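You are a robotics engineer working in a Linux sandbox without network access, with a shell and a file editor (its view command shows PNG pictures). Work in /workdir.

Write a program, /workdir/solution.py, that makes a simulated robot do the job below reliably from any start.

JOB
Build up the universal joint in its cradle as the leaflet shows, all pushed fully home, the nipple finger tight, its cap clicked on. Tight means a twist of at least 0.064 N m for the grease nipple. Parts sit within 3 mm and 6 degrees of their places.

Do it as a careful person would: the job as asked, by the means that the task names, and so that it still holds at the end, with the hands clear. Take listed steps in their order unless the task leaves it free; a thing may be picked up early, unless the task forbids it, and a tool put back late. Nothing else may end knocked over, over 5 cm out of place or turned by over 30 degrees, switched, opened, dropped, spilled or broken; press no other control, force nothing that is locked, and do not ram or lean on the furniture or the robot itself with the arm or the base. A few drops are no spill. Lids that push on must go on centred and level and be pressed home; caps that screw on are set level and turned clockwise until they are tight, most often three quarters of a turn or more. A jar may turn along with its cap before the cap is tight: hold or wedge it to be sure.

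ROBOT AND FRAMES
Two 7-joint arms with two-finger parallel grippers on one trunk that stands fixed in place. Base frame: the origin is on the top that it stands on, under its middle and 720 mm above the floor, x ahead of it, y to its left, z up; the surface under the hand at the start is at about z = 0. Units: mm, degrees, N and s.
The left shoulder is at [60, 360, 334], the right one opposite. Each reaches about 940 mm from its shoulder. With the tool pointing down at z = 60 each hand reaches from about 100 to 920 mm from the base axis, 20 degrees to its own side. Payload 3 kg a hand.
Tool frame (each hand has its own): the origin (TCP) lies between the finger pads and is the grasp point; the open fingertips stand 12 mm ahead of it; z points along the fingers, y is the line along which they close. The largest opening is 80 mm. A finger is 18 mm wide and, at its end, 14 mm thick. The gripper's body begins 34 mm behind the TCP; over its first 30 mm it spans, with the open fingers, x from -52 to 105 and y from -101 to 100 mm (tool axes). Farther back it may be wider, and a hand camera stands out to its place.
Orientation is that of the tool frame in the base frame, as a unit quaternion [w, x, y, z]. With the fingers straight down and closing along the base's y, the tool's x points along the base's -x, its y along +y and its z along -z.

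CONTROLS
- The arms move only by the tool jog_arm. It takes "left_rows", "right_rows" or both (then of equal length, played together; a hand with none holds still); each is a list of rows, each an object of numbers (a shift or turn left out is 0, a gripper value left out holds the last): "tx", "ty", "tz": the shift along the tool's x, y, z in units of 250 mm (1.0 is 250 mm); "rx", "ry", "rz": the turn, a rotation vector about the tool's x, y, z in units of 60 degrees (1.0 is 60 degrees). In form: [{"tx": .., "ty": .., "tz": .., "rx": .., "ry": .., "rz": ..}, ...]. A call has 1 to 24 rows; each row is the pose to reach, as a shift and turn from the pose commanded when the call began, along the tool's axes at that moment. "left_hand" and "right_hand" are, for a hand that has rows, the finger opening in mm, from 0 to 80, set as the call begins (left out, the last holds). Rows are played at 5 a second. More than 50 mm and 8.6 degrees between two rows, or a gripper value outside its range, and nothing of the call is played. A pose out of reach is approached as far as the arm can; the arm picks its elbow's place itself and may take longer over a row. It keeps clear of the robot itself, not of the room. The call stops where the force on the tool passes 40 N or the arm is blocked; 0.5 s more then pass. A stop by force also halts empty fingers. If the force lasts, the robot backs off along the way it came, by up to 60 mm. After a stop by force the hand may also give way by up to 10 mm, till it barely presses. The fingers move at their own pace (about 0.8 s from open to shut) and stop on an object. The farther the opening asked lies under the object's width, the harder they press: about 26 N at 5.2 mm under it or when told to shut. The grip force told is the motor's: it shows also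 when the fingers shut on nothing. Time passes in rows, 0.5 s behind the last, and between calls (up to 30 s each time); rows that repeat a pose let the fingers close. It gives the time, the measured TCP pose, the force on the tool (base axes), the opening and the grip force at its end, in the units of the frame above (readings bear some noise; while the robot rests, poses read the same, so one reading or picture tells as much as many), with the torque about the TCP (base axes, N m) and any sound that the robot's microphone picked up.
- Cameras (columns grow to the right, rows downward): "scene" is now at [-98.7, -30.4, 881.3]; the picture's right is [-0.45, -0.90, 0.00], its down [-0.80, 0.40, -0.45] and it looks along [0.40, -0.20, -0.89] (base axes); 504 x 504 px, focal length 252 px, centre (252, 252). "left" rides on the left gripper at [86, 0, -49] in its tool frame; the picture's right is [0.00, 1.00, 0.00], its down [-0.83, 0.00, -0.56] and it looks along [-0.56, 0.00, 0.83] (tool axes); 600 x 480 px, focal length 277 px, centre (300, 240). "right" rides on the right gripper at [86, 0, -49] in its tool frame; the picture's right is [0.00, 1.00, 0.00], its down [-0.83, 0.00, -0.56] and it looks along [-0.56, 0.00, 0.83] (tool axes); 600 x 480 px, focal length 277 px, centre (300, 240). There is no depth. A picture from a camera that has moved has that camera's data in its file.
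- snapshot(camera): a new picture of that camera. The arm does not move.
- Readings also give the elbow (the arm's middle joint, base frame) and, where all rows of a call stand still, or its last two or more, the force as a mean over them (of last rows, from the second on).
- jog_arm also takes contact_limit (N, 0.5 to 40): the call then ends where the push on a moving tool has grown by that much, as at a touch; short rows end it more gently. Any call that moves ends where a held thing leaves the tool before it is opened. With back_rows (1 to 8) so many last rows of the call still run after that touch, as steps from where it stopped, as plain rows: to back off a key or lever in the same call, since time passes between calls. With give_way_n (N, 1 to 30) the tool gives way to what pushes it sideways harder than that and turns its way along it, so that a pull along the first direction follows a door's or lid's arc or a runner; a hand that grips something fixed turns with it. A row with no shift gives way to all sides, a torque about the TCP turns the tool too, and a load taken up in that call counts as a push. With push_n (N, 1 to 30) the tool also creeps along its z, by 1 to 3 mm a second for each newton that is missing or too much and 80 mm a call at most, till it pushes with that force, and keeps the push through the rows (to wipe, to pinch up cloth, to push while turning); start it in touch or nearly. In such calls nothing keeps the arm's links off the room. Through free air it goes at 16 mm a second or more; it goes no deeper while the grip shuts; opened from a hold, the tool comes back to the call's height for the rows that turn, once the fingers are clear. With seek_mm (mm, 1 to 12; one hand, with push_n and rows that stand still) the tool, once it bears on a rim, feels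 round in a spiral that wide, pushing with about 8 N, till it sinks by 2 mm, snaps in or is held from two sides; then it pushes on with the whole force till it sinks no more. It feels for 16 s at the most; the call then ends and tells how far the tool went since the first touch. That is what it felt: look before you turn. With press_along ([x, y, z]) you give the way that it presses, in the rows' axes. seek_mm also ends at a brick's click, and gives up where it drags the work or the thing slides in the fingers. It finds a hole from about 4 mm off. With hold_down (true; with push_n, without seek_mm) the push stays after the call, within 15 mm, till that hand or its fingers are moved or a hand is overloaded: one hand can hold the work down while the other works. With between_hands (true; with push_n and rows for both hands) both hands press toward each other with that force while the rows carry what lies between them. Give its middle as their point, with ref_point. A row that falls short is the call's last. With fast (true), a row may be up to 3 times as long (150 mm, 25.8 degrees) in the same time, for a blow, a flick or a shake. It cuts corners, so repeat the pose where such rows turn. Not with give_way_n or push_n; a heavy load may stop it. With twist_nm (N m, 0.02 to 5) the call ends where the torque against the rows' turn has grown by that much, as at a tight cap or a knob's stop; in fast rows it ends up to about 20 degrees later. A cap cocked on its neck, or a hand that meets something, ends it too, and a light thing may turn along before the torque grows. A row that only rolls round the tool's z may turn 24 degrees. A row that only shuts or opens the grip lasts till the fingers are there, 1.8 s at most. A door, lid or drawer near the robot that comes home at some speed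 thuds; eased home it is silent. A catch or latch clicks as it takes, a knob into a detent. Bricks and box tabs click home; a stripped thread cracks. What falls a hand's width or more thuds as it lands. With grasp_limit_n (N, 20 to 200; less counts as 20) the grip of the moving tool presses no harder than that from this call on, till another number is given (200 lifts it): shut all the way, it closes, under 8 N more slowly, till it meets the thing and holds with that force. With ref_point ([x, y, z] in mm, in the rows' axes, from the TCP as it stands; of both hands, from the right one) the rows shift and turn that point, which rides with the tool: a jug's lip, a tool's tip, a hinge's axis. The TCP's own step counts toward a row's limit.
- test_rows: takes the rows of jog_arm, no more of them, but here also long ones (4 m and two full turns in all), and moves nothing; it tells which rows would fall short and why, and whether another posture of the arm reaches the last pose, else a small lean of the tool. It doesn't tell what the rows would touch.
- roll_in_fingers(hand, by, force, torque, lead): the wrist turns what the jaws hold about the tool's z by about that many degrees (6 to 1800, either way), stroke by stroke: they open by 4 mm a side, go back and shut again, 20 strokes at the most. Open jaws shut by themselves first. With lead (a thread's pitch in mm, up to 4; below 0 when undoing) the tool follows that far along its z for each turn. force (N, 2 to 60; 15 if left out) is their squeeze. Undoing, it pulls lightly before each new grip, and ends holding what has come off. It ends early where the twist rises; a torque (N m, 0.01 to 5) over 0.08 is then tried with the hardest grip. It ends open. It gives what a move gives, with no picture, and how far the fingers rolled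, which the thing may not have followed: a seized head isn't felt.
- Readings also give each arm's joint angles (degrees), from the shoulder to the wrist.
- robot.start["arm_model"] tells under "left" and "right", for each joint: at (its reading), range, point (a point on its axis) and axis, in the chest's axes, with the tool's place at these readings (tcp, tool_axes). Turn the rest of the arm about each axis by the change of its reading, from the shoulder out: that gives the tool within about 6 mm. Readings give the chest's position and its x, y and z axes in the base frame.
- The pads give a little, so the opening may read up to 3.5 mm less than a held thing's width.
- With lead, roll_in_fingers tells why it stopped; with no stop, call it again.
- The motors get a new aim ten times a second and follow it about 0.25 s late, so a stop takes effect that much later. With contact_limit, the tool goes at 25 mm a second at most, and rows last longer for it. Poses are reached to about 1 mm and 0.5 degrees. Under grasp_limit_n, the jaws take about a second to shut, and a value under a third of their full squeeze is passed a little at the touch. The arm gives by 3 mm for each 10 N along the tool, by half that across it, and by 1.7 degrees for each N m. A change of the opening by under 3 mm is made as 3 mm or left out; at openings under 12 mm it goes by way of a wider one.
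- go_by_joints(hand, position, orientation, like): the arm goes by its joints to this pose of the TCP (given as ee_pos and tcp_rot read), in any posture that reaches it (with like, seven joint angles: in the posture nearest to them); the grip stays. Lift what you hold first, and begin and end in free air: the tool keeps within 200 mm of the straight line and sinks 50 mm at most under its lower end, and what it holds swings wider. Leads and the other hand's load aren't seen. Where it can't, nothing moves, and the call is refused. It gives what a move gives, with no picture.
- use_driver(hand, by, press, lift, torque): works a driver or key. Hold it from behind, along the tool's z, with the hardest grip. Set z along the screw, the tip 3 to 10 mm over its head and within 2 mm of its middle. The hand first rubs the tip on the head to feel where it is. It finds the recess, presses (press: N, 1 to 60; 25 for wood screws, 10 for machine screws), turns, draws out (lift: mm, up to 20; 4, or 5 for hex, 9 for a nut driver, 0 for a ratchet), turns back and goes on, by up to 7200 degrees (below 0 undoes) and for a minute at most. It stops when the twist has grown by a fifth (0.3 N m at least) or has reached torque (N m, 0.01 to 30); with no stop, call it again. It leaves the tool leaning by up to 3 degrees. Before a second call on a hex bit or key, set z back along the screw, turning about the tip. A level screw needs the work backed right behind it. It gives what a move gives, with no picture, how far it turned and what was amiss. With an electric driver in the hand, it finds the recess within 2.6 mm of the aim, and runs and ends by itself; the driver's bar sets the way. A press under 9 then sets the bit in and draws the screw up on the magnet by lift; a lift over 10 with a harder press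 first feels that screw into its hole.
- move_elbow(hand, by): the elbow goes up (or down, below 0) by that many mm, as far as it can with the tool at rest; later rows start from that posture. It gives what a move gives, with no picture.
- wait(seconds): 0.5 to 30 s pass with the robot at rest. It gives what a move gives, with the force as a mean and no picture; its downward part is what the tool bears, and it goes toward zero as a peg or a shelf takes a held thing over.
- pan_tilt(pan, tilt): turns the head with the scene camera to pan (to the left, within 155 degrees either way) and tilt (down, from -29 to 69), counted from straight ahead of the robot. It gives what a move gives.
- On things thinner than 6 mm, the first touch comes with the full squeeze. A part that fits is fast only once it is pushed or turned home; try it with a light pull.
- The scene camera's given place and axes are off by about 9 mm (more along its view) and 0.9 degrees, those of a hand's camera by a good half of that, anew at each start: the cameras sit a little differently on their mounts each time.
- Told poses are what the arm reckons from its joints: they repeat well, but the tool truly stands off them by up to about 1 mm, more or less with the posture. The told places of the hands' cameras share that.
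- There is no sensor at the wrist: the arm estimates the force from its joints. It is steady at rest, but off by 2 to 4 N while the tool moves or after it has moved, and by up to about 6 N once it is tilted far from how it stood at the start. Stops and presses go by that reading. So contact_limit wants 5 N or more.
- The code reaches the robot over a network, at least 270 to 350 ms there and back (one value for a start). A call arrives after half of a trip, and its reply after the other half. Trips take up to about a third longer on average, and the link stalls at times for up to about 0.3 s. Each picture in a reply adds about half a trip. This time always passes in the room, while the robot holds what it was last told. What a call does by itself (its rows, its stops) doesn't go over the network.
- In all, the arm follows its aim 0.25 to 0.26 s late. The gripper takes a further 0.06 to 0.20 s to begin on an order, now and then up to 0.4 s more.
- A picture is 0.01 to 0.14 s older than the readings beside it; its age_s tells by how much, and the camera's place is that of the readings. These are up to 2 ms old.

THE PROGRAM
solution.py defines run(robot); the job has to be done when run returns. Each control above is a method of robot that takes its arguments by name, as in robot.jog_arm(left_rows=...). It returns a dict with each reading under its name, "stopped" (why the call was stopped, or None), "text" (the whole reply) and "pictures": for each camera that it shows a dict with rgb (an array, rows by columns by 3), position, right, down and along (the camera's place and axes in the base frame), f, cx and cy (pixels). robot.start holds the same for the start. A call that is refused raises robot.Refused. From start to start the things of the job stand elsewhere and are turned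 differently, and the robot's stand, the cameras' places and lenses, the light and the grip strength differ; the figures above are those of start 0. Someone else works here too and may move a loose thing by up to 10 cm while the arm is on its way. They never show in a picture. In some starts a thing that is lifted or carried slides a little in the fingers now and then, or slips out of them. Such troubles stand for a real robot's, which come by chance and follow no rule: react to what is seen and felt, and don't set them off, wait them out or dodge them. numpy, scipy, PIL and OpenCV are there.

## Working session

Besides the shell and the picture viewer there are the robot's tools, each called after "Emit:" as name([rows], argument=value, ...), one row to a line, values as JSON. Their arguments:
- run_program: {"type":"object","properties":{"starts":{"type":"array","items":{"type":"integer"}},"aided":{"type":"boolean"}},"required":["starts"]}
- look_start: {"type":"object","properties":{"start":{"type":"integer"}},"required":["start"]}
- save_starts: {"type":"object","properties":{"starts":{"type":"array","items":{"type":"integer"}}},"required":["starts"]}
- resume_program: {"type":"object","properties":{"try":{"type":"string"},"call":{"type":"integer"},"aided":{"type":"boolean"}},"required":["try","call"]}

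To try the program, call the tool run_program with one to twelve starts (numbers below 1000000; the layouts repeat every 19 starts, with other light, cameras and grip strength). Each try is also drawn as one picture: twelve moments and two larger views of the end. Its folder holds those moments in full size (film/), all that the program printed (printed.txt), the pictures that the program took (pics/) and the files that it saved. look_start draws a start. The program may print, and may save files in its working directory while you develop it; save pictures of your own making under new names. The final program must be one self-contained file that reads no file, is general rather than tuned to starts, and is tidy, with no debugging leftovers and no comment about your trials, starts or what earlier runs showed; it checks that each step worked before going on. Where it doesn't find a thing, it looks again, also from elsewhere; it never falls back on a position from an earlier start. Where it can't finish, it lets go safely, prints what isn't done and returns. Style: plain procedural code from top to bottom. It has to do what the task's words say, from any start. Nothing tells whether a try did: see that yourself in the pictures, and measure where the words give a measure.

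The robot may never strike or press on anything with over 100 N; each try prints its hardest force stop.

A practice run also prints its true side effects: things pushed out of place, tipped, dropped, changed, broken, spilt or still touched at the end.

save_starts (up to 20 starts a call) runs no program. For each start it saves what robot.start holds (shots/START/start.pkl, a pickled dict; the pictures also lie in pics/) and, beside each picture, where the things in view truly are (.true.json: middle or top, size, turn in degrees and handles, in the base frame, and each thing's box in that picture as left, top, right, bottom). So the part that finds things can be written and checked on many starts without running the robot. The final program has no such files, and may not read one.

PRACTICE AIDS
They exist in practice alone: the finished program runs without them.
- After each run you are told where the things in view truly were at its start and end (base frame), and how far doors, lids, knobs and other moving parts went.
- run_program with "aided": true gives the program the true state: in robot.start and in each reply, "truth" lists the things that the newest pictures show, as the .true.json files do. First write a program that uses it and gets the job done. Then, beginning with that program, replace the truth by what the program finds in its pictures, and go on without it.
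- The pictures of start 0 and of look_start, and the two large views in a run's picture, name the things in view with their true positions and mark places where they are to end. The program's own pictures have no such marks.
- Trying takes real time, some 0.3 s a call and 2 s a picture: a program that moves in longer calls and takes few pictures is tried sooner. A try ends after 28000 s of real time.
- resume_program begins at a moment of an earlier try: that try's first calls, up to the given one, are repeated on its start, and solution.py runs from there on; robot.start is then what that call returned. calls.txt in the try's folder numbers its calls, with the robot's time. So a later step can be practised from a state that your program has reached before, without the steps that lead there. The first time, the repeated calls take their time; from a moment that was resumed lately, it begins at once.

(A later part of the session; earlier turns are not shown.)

View /workdir/m1.png

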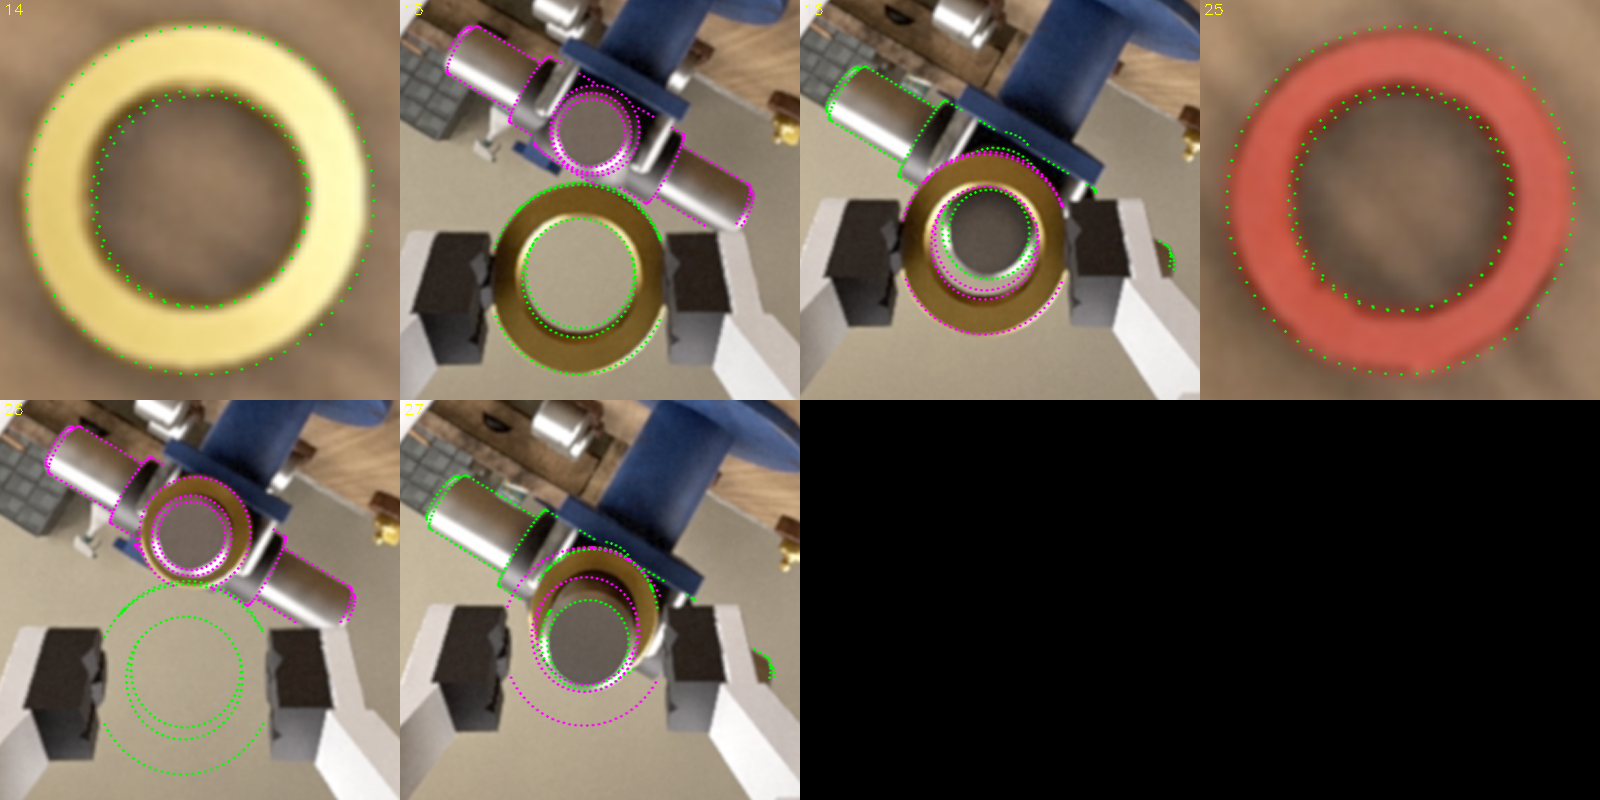

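```bash
cd /workdir; wc -l src/*; cat dev/build.sh; cat src/10_geometry.py src/20_arm.py
```

```text
   75 src/10_geometry.py
  127 src/20_arm.py
  157 src/30_room.py
  247 src/40_motion.py
  227 src/50_vision.py
   78 src/55_models.py
  114 src/60_finding.py
  110 src/65_measuring.py
  107 src/67_searching.py
  186 src/70_grips.py
  295 src/80_steps.py
   48 src/90_run.py
   44 src/dev_helpers.py
 1815 total
#!/bin/bash
# dev/build.sh [final] [extra.py]
cd /workdir
if [ "$1" = final ]; then
  cat src/[0-9]*.py | grep -v '# DEV$' | python3 -c "
import sys,re
s=sys.stdin.read()
s=re.sub(r'\n{4,}','\n\n\n',s).rstrip('\n')+'\n'
open('solution.py','w').write(s)"
else
  cat src/[0-8]*.py src/dev_helpers.py src/9*.py $1 > solution.py
fi
python3 -m py_compile solution.py
"""Builds up the universal joint: dust rings, seals, needle cups, grease nipple, dust cap.

Lengths are in mm and angles in degrees. A pose is a pair (position, rotation matrix) in the base frame.
"""
import itertools

import cv2
import numpy as np
from scipy.optimize import least_squares
from scipy.spatial.transform import Rotation

X, Y, Z = np.eye(3)
HANDS = ("left", "right")
STATE = {}


# ---------------------------------------------------------------- geometry

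def unit(v):
    v = np.asarray(v, float)
    return v / np.maximum(np.linalg.norm(v, axis=-1, keepdims=True), 1e-9)


def length(v):
    return np.linalg.norm(v, axis=-1)


def turn(vector):
    """Rotation matrices of rotation vectors."""
    return Rotation.from_rotvec(np.asarray(vector, float), degrees=True).as_matrix()


def turn_vector(matrix):
    return Rotation.from_matrix(matrix).as_rotvec(degrees=True)


def about(axis, angles):
    """Rotation matrices about one of the coordinate axes."""
    return turn(np.multiply.outer(angles, axis))


def swing(a, b):
    """The smallest rotation that takes direction a to direction b."""
    normal = np.cross(unit(a), unit(b))
    return turn(unit(normal) * np.degrees(np.arctan2(length(normal), unit(a) @ unit(b))))


def angle_between(a, b):
    return np.degrees(np.arccos(np.clip(unit(a) @ unit(b), -1, 1)))


def compose(a, b):
    return a[0] + a[1] @ b[0], a[1] @ b[1]


def inverse(a):
    return -a[1].T @ a[0], a[1].T


def shifted(pose, by):
    return pose[0] + by, pose[1]


def place(pose, points):
    return pose[0] + np.asarray(points, float) @ pose[1].T


def moved(cylinders, pose):
    return [(place(pose, centre), pose[1] @ axis, *sizes) for centre, axis, *sizes in cylinders]


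def spun(pose, angle):
    """A pose turned about its own z."""
    return pose[0], pose[1] @ about(Z, angle)


# ---------------------------------------------------------------- the arms

# The left arm is reckoned as the mirror image of the right one.
MIRROR = {"left": np.diag([1.0, -1.0, 1.0]), "right": np.eye(3)}
DOWN = np.diag([-1.0, 1.0, -1.0])
UPPER_ARM = np.array([82.5, 0.0, 316.0])
FOREARM = np.array([-82.5, 0.0, 384.0])
WRIST_TO_TCP = np.array([88.0, 0.0, -207.0])
LIMITS = np.array([[-164, 164], [-99, 99], [-164, 164], [6, 174], [-164, 164], [-33, 179], [-209, 119]], float)
PARKED = {"left": np.array([-10, -20, 0, 125, 0, 75, -10.0]), "right": np.array([15, -45, 0, 110, 0, 115, 0.0])}
FINGERTIP = 12.0
PAD_HALF_WIDTH = 8.6

# Balls (x, y, z, radius) that fill the links, each in its own frame.
SHOULDER_BALLS = [(0, -65, 0, 60), (0, 0, 0, 60), (0, 65, 0, 60)]
UPPER_BALLS = [(0, 0, 70, 58), (0, 0, 140, 58), (0, 0, 210, 58), (82, -55, 316, 58), (82, 55, 316, 58)]
FOREARM_BALLS = [(-82, 0, 100, 58), (-82, 0, 170, 56), (-82, 0, 240, 50)]
WRIST_BALLS = [(0, y, z, 48) for y in (-60, 60) for z in (-80, 0)]
FLANGE_BALLS = [(88, 0, z, 45) for z in (40, 0, -40, -80)]
HAND_BALLS = ([(x, y, -46, 12) for x in (-12, 12) for y in np.linspace(-90, 90, 19)]
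              + [(0, y, -74, 29) for y in np.linspace(-75, 75, 7)]
              + [(92, 0, -72, 22), (55, 0, -80, 20), (-38, 0, -66, 20), (0, -62, -122, 26), (0, 62, -122, 26)])


def finger_balls(opening):
    pads = [(x, y, z, 3) for x in (-6, 0, 6) for y in (3, 11.4) for z in (9, 3, -3)]
    shanks = [(0, 13, -14, 10), (0, 17, -26, 11)]
    return np.array([(x, side * (y + opening / 2), z, r) for side in (-1, 1) for x, y, z, r in pads + shanks])


def link_frames(hand, joints):
    """Origins and axes of shoulder, upper arm, forearm, wrist, flange and tool for many postures."""
    q = np.atleast_2d(joints)
    shoulder = np.tile(STATE["shoulder"][hand] @ MIRROR[hand], (len(q), 1))
    r1 = about(Z, q[:, 0])
    r3 = r1 @ about(Y, q[:, 1]) @ about(Z, q[:, 2])
    r4 = r3 @ about(Y, q[:, 3])
    r5 = r4 @ about(Z, q[:, 4])
    r6 = r5 @ about(Y, q[:, 5] - 180)
    elbow = shoulder + r3 @ UPPER_ARM
    wrist = elbow + r4 @ FOREARM
    frames = [(shoulder, r1), (shoulder, r3), (elbow, r4), (wrist, r5), (wrist, r6),
              (wrist + r6 @ WRIST_TO_TCP, r6 @ about(Z, -q[:, 6]) @ DOWN)]
    return [(p @ MIRROR[hand], MIRROR[hand] @ r @ MIRROR[hand]) for p, r in frames]


def tool_at(hand, joints):
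    position, axes = link_frames(hand, joints)[-1]
    return position[0], axes[0]


def postures(hand, pose):
    """The joint angles that reach a tool pose, sampled along the last joint."""
    mirror = MIRROR[hand]
    q7 = np.arange(LIMITS[6, 0], LIMITS[6, 1], 2.5)
    r6 = mirror @ pose[1] @ mirror @ DOWN @ about(Z, q7)
    wrist = mirror @ (pose[0] - STATE["shoulder"][hand]) - r6 @ WRIST_TO_TCP
    upper, fore = length(UPPER_ARM), length(FOREARM)
    cosine = (upper ** 2 + fore ** 2 - length(wrist) ** 2) / (2 * upper * fore)
    q4 = 180 - np.degrees(np.arccos(np.clip(cosine, -1, 1))) + angle_between(UPPER_ARM, FOREARM)
    from_forearm = about(Y, -q4) @ UPPER_ARM + FOREARM
    from_flange = np.einsum("nji,nj->ni", r6, wrist)
    sine = from_flange[:, 1] / from_forearm[:, 0]
    possible = (abs(cosine) < 1) & (abs(sine) < 1)
    roll = np.degrees(np.arcsin(np.clip(sine, -1, 1)))
    found = []
    for q5 in (-roll, roll % 360 - 180):
        from_wrist = np.einsum("nji,nj->ni", about(Z, q5), from_forearm)
        bend = np.degrees(np.arctan2(from_wrist[:, 0], from_wrist[:, 2])
                          - np.arctan2(from_flange[:, 0], from_flange[:, 2]))
        r3 = r6 @ about(Y, -bend) @ about(Z, -q5) @ about(Y, -q4)
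        for sign in (1, -1):
            shoulder = np.degrees([np.arctan2(sign * r3[:, 1, 2], sign * r3[:, 0, 2]),
                                   sign * np.arccos(np.clip(r3[:, 2, 2], -1, 1)),
                                   np.arctan2(sign * r3[:, 2, 1], -sign * r3[:, 2, 0])])
            found.append(np.c_[shoulder.T, q4, q5, bend % 360 - 180, q7][possible])
    found = np.vstack(found)
    return found[joint_room(found) > 2]


def joint_room(joints):
    """Degrees left to the nearest joint limit or to the stretched elbow."""
    room = np.minimum(joints - LIMITS[:, 0], LIMITS[:, 1] - joints).min(axis=-1)
    return np.minimum(room, joints[..., 3] - 38)


def balls_of(frames, groups):
    """Centres (postures, balls, 3) and radii of groups of balls that ride on these frames."""
    groups = [np.array(group, float) for group in groups]
    centres = [p[:, None] + group[:, :3] @ r.transpose(0, 2, 1) for (p, r), group in zip(frames, groups)]
    return np.concatenate(centres, axis=1), np.concatenate([group[:, 3] for group in groups])


def ball_gap(a, b):
    """The smallest gap between two sets of balls, for each posture."""
    p, q = a[0].astype(np.float32), b[0].astype(np.float32)
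    square = (p * p).sum(-1)[:, :, None] + (q * q).sum(-1)[:, None] - 2 * p @ q.transpose(0, 2, 1)
    return (np.sqrt(abs(square)) - np.add.outer(a[1], b[1], dtype=np.float32)).min(axis=(1, 2))


def cylinder_gap(balls, cylinders):
    """The smallest gap between balls and cylinders (centre, axis, half length, radius), for each posture."""
    centre, axis, half, radius = (np.array(column, float) for column in zip(*cylinders))
    along = balls[0] @ axis.T - (centre * axis).sum(1)
    square = (balls[0] ** 2).sum(-1)[..., None] - 2 * balls[0] @ centre.T + (centre ** 2).sum(1)
    axial, radial = abs(along) - half, np.sqrt(np.maximum(square - along ** 2, 0)) - radius
    gap = np.hypot(np.maximum(axial, 0), np.maximum(radial, 0)) + np.minimum(np.maximum(axial, radial), 0)
    return (gap - balls[1][:, None]).min(axis=(1, 2))


def robot_gap(hand, frames, other_joints):
    """How clear an arm is of itself, the bases, the mast and the other arm."""
    links = [SHOULDER_BALLS, UPPER_BALLS, FOREARM_BALLS, WRIST_BALLS, FLANGE_BALLS, HAND_BALLS[::3] + HAND_BALLS[-5:]]
    fixed = [((-60, 0, 450), Z, 450, 60)]
    for x, y, z in STATE["shoulder"].values():
        fixed += [((x, y, z - 100), Z, 100, 55), ((x, y, z - 260), Z, 74, 78)]
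    outer = balls_of(frames[2:], links[2:])
    other = balls_of(link_frames(other_hand(hand), other_joints), links)
    return np.min([cylinder_gap(outer, fixed),
                   ball_gap(balls_of(frames[3:], links[3:]), balls_of(frames[:2], links[:2])),
                   ball_gap(balls_of(frames[1:], links[1:]), other)], axis=0)


def other_hand(hand):
    return HANDS[hand == "left"]
```

```bash
cd /workdir; cat src/30_room.py src/40_motion.py
```

```text
# ---------------------------------------------------------------- the kit

# The kit's frame lies in the middle of the cross: z up, x the way that the closed ends of the cups face.
BOARD_TOP = -79.0
BOARD_THICKNESS = 15.0
BOARD_CORNERS = np.array([[-120.0, -264.0], [160.0, 256.0]])
JOURNALS = np.array([-X, Y, X, -Y])
JOURNAL_END = 64.0
JOURNAL_RADIUS = 11.0
CROSS_TOP = 17.0
PINS = [((x, y, -5), Z, 13, 3) for x in (-19.5, 19.5) for y in (-19.5, 19.5)]
CROSS_CYLINDERS = ([((0, 0, -76), Z, 3, 42), ((0, 0, -45), Z, 28, 28), ((0, 0, 0), Z, CROSS_TOP, 22)] + PINS
                   + [((0, 0, 0), axis, half, radius) for axis in (X, Y) for half, radius in ((64, 11), (31, 15))])
NIPPLE_CYLINDERS = [((0, 0, -5.25), Z, 7.75, 8.5), ((0, 0, 0), Z, 13, 4)]

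# For each kind of part: its radius, half its length, its width across, and how far from the middle of the cross
# it sits when home.
RADIUS = {"dust ring": 18.0, "seal": 17.5, "cup": 19.0, "nipple": 8.5, "cap": 7.0}
HALF = {"dust ring": 2.5, "seal": 3.0, "cup": 13.5, "nipple": 13.0, "cap": 7.0}
WIDTH = {"dust ring": 36.0, "seal": 35.0, "cup": 38.0, "nipple": 15.0, "cap": 14.0}
HOME = {"dust ring": 33.5, "seal": 39.0, "cup": 55.5, "nipple": 23.0, "cap": 33.0}
RINGS = ("dust ring", "seal")
HOLDERS = {"dust ring": [(x, 149.0, -61.0) for x in (99.0, 41.0, -17.0, -75.0)],
           "seal": [(x, 229.0, -61.5) for x in (99.0, 41.0, -17.0, -75.0)],
           "cup": [(x, y, -60.0) for x in (20.0, -65.0) for y in (-229.0, -149.0)],
           "nipple": [(105.0, -150.0, -61.0)],
           "cap": []}
FREE_SPOTS = [(110.0, 60.0, BOARD_TOP), (110.0, -70.0, BOARD_TOP), (-70.0, 85.0, BOARD_TOP)]

# A part is a dict: its kind, what it is "on" (the kit, the cross, a hand, or None if it is lost), its pose there,
# the axes of the cross that are its goal and its seat for now, how often it would not go on, whether it is fast
# (tight or clicked on), and whether it is home. A part's z is its own axis, which points away from the cross.


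def upright(axis):
    """Axes with z along a direction and x as far up as can be."""
    side = unit(np.cross(axis, Z)) if abs(axis[2]) < 0.99 else unit(np.cross(axis, X))
    return np.column_stack([np.cross(side, axis), side, axis])


def holder_poses(kind):
    return [(np.array(centre), about(Z, 30) if kind == "nipple" else upright(X)) for centre in HOLDERS[kind]]


def list_parts():
    """All parts in the order of the leaflet. The cap has no holder, so it has yet to be found."""
    return [{"kind": kind, "on": "kit" if HOLDERS[kind] else None, "pose": pose, "goal": None, "seat": None,
             "misses": 0, "fast": False, "home": False}
            for kind in HOLDERS for pose in holder_poses(kind) or [(X * 20, np.eye(3))]]


def frame_of(name):
    return tool_pose(name) if name in HANDS else STATE[name or "kit"]


def pose_of(part):
    return compose(frame_of(part["on"]), part["pose"])


def note_pose(part, on, pose):
    part.update(on=on, pose=compose(inverse(frame_of(on)), pose))


def note_lost(part):
    """A lost part keeps the pose in which it was last known."""
    note_pose(part, None, pose_of(part))
    part.update(home=False, fast=False)


def is_pinch(grip):
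    """Whether the fingers close along the axis of the part."""
    return abs(grip[1][2, 1]) > 0.7


def width_in(kind, grip):
    return 2 * HALF[kind] if is_pinch(grip) else WIDTH[kind]


def parts_on(*names):
    return [part for part in STATE["parts"] if part["on"] in names]


def others(parts, without):
    return [part for part in parts if not any(part is gone for gone in without)]


def obstacles(without=()):
    """The cross, the holders and the parts, as cylinders."""
    slots = [((x + side * 5, y, BOARD_TOP + 5.5), Y, 20, 4.5)
             for x, y, _ in HOLDERS["dust ring"] + HOLDERS["seal"] for side in (-1, 1)]
    frames = [wall for x, y, _ in HOLDERS["cup"] for side in (-1, 1)
              for wall in (((x, y + side * 18.5, BOARD_TOP + 5), X, 19.5, 2.5),
                           ((x + side * 17, y, BOARD_TOP + 6), Y, 20.5, 3))]
    stands = [((x, y, BOARD_TOP), Z, 13, 14) for x, y, _ in HOLDERS["nipple"]]
    things = moved(CROSS_CYLINDERS, STATE["cross"]) + moved(slots + frames + stands, STATE["kit"])
    for part in others(parts_on("kit", "cross"), without):
        shape = [((0, 0, 0), Z, HALF[part["kind"]], RADIUS[part["kind"]])]
        things += moved(NIPPLE_CYLINDERS if part["kind"] == "nipple" else shape, pose_of(part))
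    return things


def off_board(points):
    """How far points lie beside the board."""
    flat = place(inverse(STATE["kit"]), points)[..., :2]
    return length(flat - np.clip(flat, *BOARD_CORNERS))


def on_ground(points):
    """The points of the board or the table under these."""
    level = STATE["kit"][0][2] + BOARD_TOP - BOARD_THICKNESS * (off_board(points) > 0)
    return points + np.multiply.outer(level - points[..., 2], Z)


def resting_poses(kind, spot, pitches, step):
    """Poses in which a part touches the ground at a spot, with its axis pitched from the upright by these angles."""
    return [(spot + Z * (HALF[kind] * abs(axis[2]) + WIDTH[kind] / 2 * length(axis[:2])), upright(axis))
            for pitch in pitches
            for axis in about(Z, np.arange(0, 360, step if pitch % 180 else 360)) @ about(Y, pitch) @ Z]


def board_gap(balls):
    """The gap to the board and the table."""
    above = balls[0][..., 2] - STATE["kit"][0][2] - BOARD_TOP
    return (np.minimum(np.hypot(off_board(balls[0]), np.maximum(above, 0)), above + BOARD_THICKNESS) - balls[1]).min()


def ground_gap(balls, clutter):
    """The gap to the board and to whatever may stand round it, the higher the farther off.

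    Beyond the row of seals the bench goes on, so taller things are allowed for there.
    """
    beyond = place(inverse(STATE["kit"]), balls[0])[..., 1] > BOARD_CORNERS[1, 1]
    height = np.clip(1.3 * (off_board(balls[0]) + beyond * balls[1] / 2 - 25), 0, np.maximum(clutter, beyond * 85))
    return (balls[0][..., 2] - balls[1] - height - STATE["kit"][0][2] - BOARD_TOP).min(axis=1)


def grasp_gap(poses, openings, things):
    """How clear the hand is of these things and of the ground in these poses; below zero it would touch."""
    frame = [tuple(np.array(column) for column in zip(*poses))]
    body = balls_of(frame, [HAND_BALLS])
    fingers = balls_of(frame, [np.vstack([finger_balls(opening) for opening in openings])])
    if min(cylinder_gap(fingers, things).min(), board_gap(fingers)) < 0:
        return -1.0
    return min(cylinder_gap(body, things).min(), ground_gap(body, 15).min()) - 3


def travel_slack(hand, joints, things):
    """For many postures, how much more room there is than travelling needs: to the kit, and to the robot."""
    frames = link_frames(hand, joints)
    load = [(*part["pose"][0], 22) for part in parts_on(hand)]
    tool = np.vstack([HAND_BALLS, finger_balls(reading(hand, "opening"))[::2]] + load)
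    balls = balls_of(frames[3:], [WRIST_BALLS, FLANGE_BALLS, tool])
    reach = 800 - length(frames[-1][0][:, :2] - STATE["kit"][0][:2] * 0.5)
    room = np.min([cylinder_gap(balls, things), ground_gap(balls, 265), reach], axis=0)
    return np.c_[room - 30, robot_gap(hand, frames, reading(other_hand(hand), "joint angles")) - 40]



# ---------------------------------------------------------------- moving

def reading(hand, name):
    return np.array(STATE["readings"][f"{hand}_{name}"], float)


def tool_pose(hand):
    w, x, y, z = reading(hand, "tcp_rot")
    return reading(hand, "ee_pos"), Rotation.from_quat([x, y, z, w]).as_matrix()


def aimed_pose(hand):
    """The pose that the arm was last told to hold; rows count from there."""
    return STATE["aim"].get(hand) or tool_pose(hand)


def note_reply(hand, reply, aim=None):
    """Keeps the readings after a move, and tells whether it was played in full. Notices a part that has slipped out."""
    STATE["readings"] = reply
    STATE["heard"] += str(reply.get("heard", ""))
    played = aim is not None and not reply["stopped"] and not any("out of reach" in key for key in reply)
    STATE["aim"][hand] = aim if played else None
    for part in parts_on(hand):
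        empty = reading(hand, "opening") < 0.4 * width_in(part["kind"], inverse(part["pose"]))
        if empty or "left the tool" in str(reply["stopped"]):
            print(f"The {part['kind']} has slipped out of the fingers.")
            note_lost(part)
    return played


def rows_to(hand, poses):
    rows = []
    for pose in poses:
        shift, axes = compose(inverse(aimed_pose(hand)), pose)
        values = np.r_[shift / 250, turn_vector(axes) / 60]
        rows.append(dict(zip(("tx", "ty", "tz", "rx", "ry", "rz"), values.tolist())))
    return rows


def line(start, end, step):
    spin = turn_vector(end[1] @ start[1].T)
    count = int(max(length(end[0] - start[0]) / step, length(spin) / 8)) + 1
    return [(start[0] + (end[0] - start[0]) * k, turn(spin * k) @ start[1]) for k in np.arange(1, count + 1) / count]


def jog(robot, hand, poses, opening=None, **options):
    """Plays poses as rows. Tells whether the last one was reached."""
    if opening is not None:
        options[f"{hand}_hand"] = float(opening)
    reply = robot.jog_arm(**{f"{hand}_rows": rows_to(hand, poses)}, **options)
    reached = note_reply(hand, reply, poses[-1])
    debug('jog', hand, reply, poses[-1])  # DEV
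    return reached


def move(robot, hand, *legs, opening=None, **options):
    """Moves the tool along straight legs (pose, mm per row). Tells whether it got to the end."""
    poses = [aimed_pose(hand)]
    for pose, step in legs:
        poses += line(poses[-1], pose, step)
    return all(jog(robot, hand, poses[k:k + 24], opening, **options) for k in range(1, len(poses), 24))


def settle(robot, hand, tolerance):
    """Makes up for what the tool stands off its aim. Tells whether it is near enough."""
    aim = aimed_pose(hand)
    for _ in range(2):
        if tolerance < length(tool_pose(hand)[0] - aim[0]) < 5:
            STATE["aim"][hand] = None
            move(robot, hand, (aim, 5))
    return length(tool_pose(hand)[0] - aim[0]) < tolerance + 1


def set_fingers(robot, hand, opening):
    jog(robot, hand, [aimed_pose(hand)] * 3, opening)
    return float(reading(hand, "opening"))


def go_by_joints(robot, hand, joints):
    position, axes = tool_at(hand, joints)
    x, y, z, w = Rotation.from_matrix(axes).as_quat().tolist()
    try:
        reply = robot.go_by_joints(hand=hand, position=position.tolist(), orientation=[w, x, y, z],
                                   like=joints.tolist())
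    except robot.Refused as e:  # DEV
        print('   refused', joints.round(), e)  # DEV
        return False  # DEV
    except robot.Refused:
        return False
    reached = note_reply(hand, reply, (position, axes))
    debug('goq', hand, reply, (position, axes), joints)  # DEV
    return reached and abs(reading(hand, "joint angles") - joints).max() < 25


def hops(hand, start, goal):
    """Splits a move of the joints into hops in which the tool keeps near a straight line."""
    path = link_frames(hand, np.linspace(start, goal, 9))[-1][0]
    if abs(goal - start).max() < 100 and length(path - np.linspace(path[0], path[-1], 9)).max() < 35:
        return [goal]
    return hops(hand, start, (start + goal) / 2) + hops(hand, (start + goal) / 2, goal)


def arches(hand, start, goal):
    """Simple paths between two postures, the lowest first."""
    yield [start, goal]
    for height, shares in itertools.product((20, 40, 70, 110), ([0.5], [0.2, 0.8])):
        path = []
        for joints in start + np.outer(shares, goal - start):
            found = postures(hand, shifted(tool_at(hand, joints), Z * height))
            path.append(found[length(found - joints).argmin()] if len(found) else joints)
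        yield [start] + path + [goal]


def find_route(hand, start, goal, seed):
    """Postures that lead from start to goal with room to spare, or None."""
    ends, things = np.array([start, goal]), obstacles()
    at_ends = travel_slack(hand, ends, things) - 2

    def free(a, b):
        joints = np.linspace(a, b, int(abs(b - a).max() / 2.5) + 2)
        needed = (at_ends + 0.3 * length(joints[:, None] - ends)[..., None]).min(axis=1)
        return (travel_slack(hand, joints, things) >= np.minimum(needed, 0)).all()

    def walk_back(node):
        return [node[0]] + (walk_back(node[1]) if node[1] else [])

    random = np.random.default_rng(seed)
    trees = [[(start, None)], [(goal, None)]]
    path = next((arch for arch in arches(hand, start, goal) if seed == 0 and all(map(free, arch, arch[1:]))), None)
    for count in range(1500):
        if path:
            break
        side = count % 2
        aim = start + (goal - start) * random.random() + random.normal(0, min(5 + count / 6, 60), 7)
        aim = np.clip(aim, LIMITS[:, 0] + 4, LIMITS[:, 1] - 4)
        near = min(trees[side], key=lambda node: length(node[0] - aim))
        new = near[0] + (aim - near[0]) * min(1, 60 / length(aim - near[0]))
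        if free(near[0], new):
            trees[side].append((new, near))
            across = min(trees[1 - side], key=lambda node: length(node[0] - new))
            if free(new, across[0]):
                path = (walk_back(trees[side][-1])[::-1] + walk_back(across))[::1 - 2 * side]
    if path is None:
        return None
    route, at = [], 0
    while at < len(path) - 1:
        ahead = next(k for k in range(len(path) - 1, at, -1) if k == at + 1 or free(path[at], path[k]))
        route += hops(hand, path[at], path[ahead])
        at = ahead
    return route


def travel(robot, hand, joints):
    """Takes an arm to a posture through free air. Tells whether it got there with what it held."""
    load = len(parts_on(hand))
    for seed in range(3):
        route = find_route(hand, reading(hand, "joint angles"), joints, seed)
        if route is None:
            return False
        if all(go_by_joints(robot, hand, waypoint) and len(parts_on(hand)) == load for waypoint in route):
            return True
        if len(parts_on(hand)) < load:
            return False
    return False


def park(robot, hand):
    return abs(reading(hand, "joint angles") - PARKED[hand]).max() < 10 or travel(robot, hand, PARKED[hand])


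def backed(pose, by):
    return shifted(pose, -by * pose[1][:, 2])


# ---------------------------------------------------------------- choosing how to reach
# A stroke is a list of tool poses: the arm travels to the first by its joints and goes on by rows.
# An option is (merit, hand, stroke, posture to begin in); a merit is about 1 at best.

def ease(hand, joints):
    """1 where a posture leaves plenty of room, 0 or less where it leaves none."""
    gap = robot_gap(hand, link_frames(hand, joints), PARKED[other_hand(hand)])
    return np.minimum(np.minimum((gap - 20) / 30, (joint_room(joints) - 3) / 15), 1)


def effort(a, b):
    """The merit that a move between two postures costs."""
    return abs(a - b).max() / 900


def ways_to_play(hand, stroke):
    """Clearly different postures in which to begin a stroke, as (merit, posture), the best first."""
    chain = [postures(hand, stroke[0])[::2]]
    for pose in stroke[1:]:
        ahead = postures(hand, pose) if len(chain[0]) else []
        if not len(ahead):
            return []
        steps = length(chain[-1][:, None] - ahead)
        chain = [joints[steps.min(axis=1) < 70] for joints in chain + [ahead[steps.argmin(axis=1)]]]
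    if not len(chain[0]):
        return []
    first, least = chain[0], ease(hand, np.vstack(chain)).reshape(len(chain), -1).min(axis=0)
    merit = least - abs(first[:, [1, 2, 4]]).sum(axis=1) / 1000
    ways = []
    for k in np.argsort(-merit):
        if least[k] > 0 and len(ways) < 3 and all(length(first[k] - way[1]) > 60 for way in ways):
            ways.append((merit[k], first[k]))
    return ways


def ranked(hand, strokes, openings, without=()):
    """The options that a hand has to play one of these strokes, the best first."""
    options, things = [], obstacles(without)
    for stroke in strokes:
        gap = grasp_gap(stroke[:2], openings, things)
        if gap > 0:
            gap = grasp_gap([pose for a, b in zip(stroke, stroke[1:]) for pose in line(a, b, 12)], openings, things)
        if gap > 0:
            cost = max(0, 1 - gap / 8) / 2 + angle_between(stroke[0][1][:, 2], -Z) / 150
            options += [(merit - cost, hand, stroke, posture) for merit, posture in ways_to_play(hand, stroke)]
    return sorted(options, key=lambda option: -option[0])


def begin_best(robot, options):
    """Takes a hand to the start of the best stroke that the robot can play. Gives hand and stroke, or None twice."""
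    def worth(option):
        merit, hand, stroke, posture = option
        aims = {**PARKED, hand: posture}
        repeats = sum(length(stroke[1][0] - tried[0]) < 15 and length(turn_vector(stroke[1][1] @ tried[1].T)) < 12
                      for tried in STATE["tried"])
        return merit - 0.3 * repeats - sum(effort(reading(arm, "joint angles"), aims[arm]) for arm in HANDS)

    load = len(parts_on(*HANDS))
    for _ in range(5):
        if not options or len(parts_on(*HANDS)) < load:
            break
        merit, hand, stroke, posture = max(options, key=worth)
        print(f'   begin {hand} merit {merit:.2f} at', stroke[1][0].round(1), 'z', stroke[1][1][:, 2].round(2), 'x', stroke[1][1][:, 0].round(2))  # DEV
        if park(robot, other_hand(hand)) and travel(robot, hand, posture):
            text = robot.test_rows(**{f"{hand}_rows": rows_to(hand, stroke)})["text"]
            STATE["tried"].append(stroke[1])
            if "short" not in text:
                return hand, stroke
            print('   stroke refused', posture.round(), text)  # DEV
        options = [option for option in options if option[1] != hand or length(option[3] - posture) > 25]
    return None, None
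```

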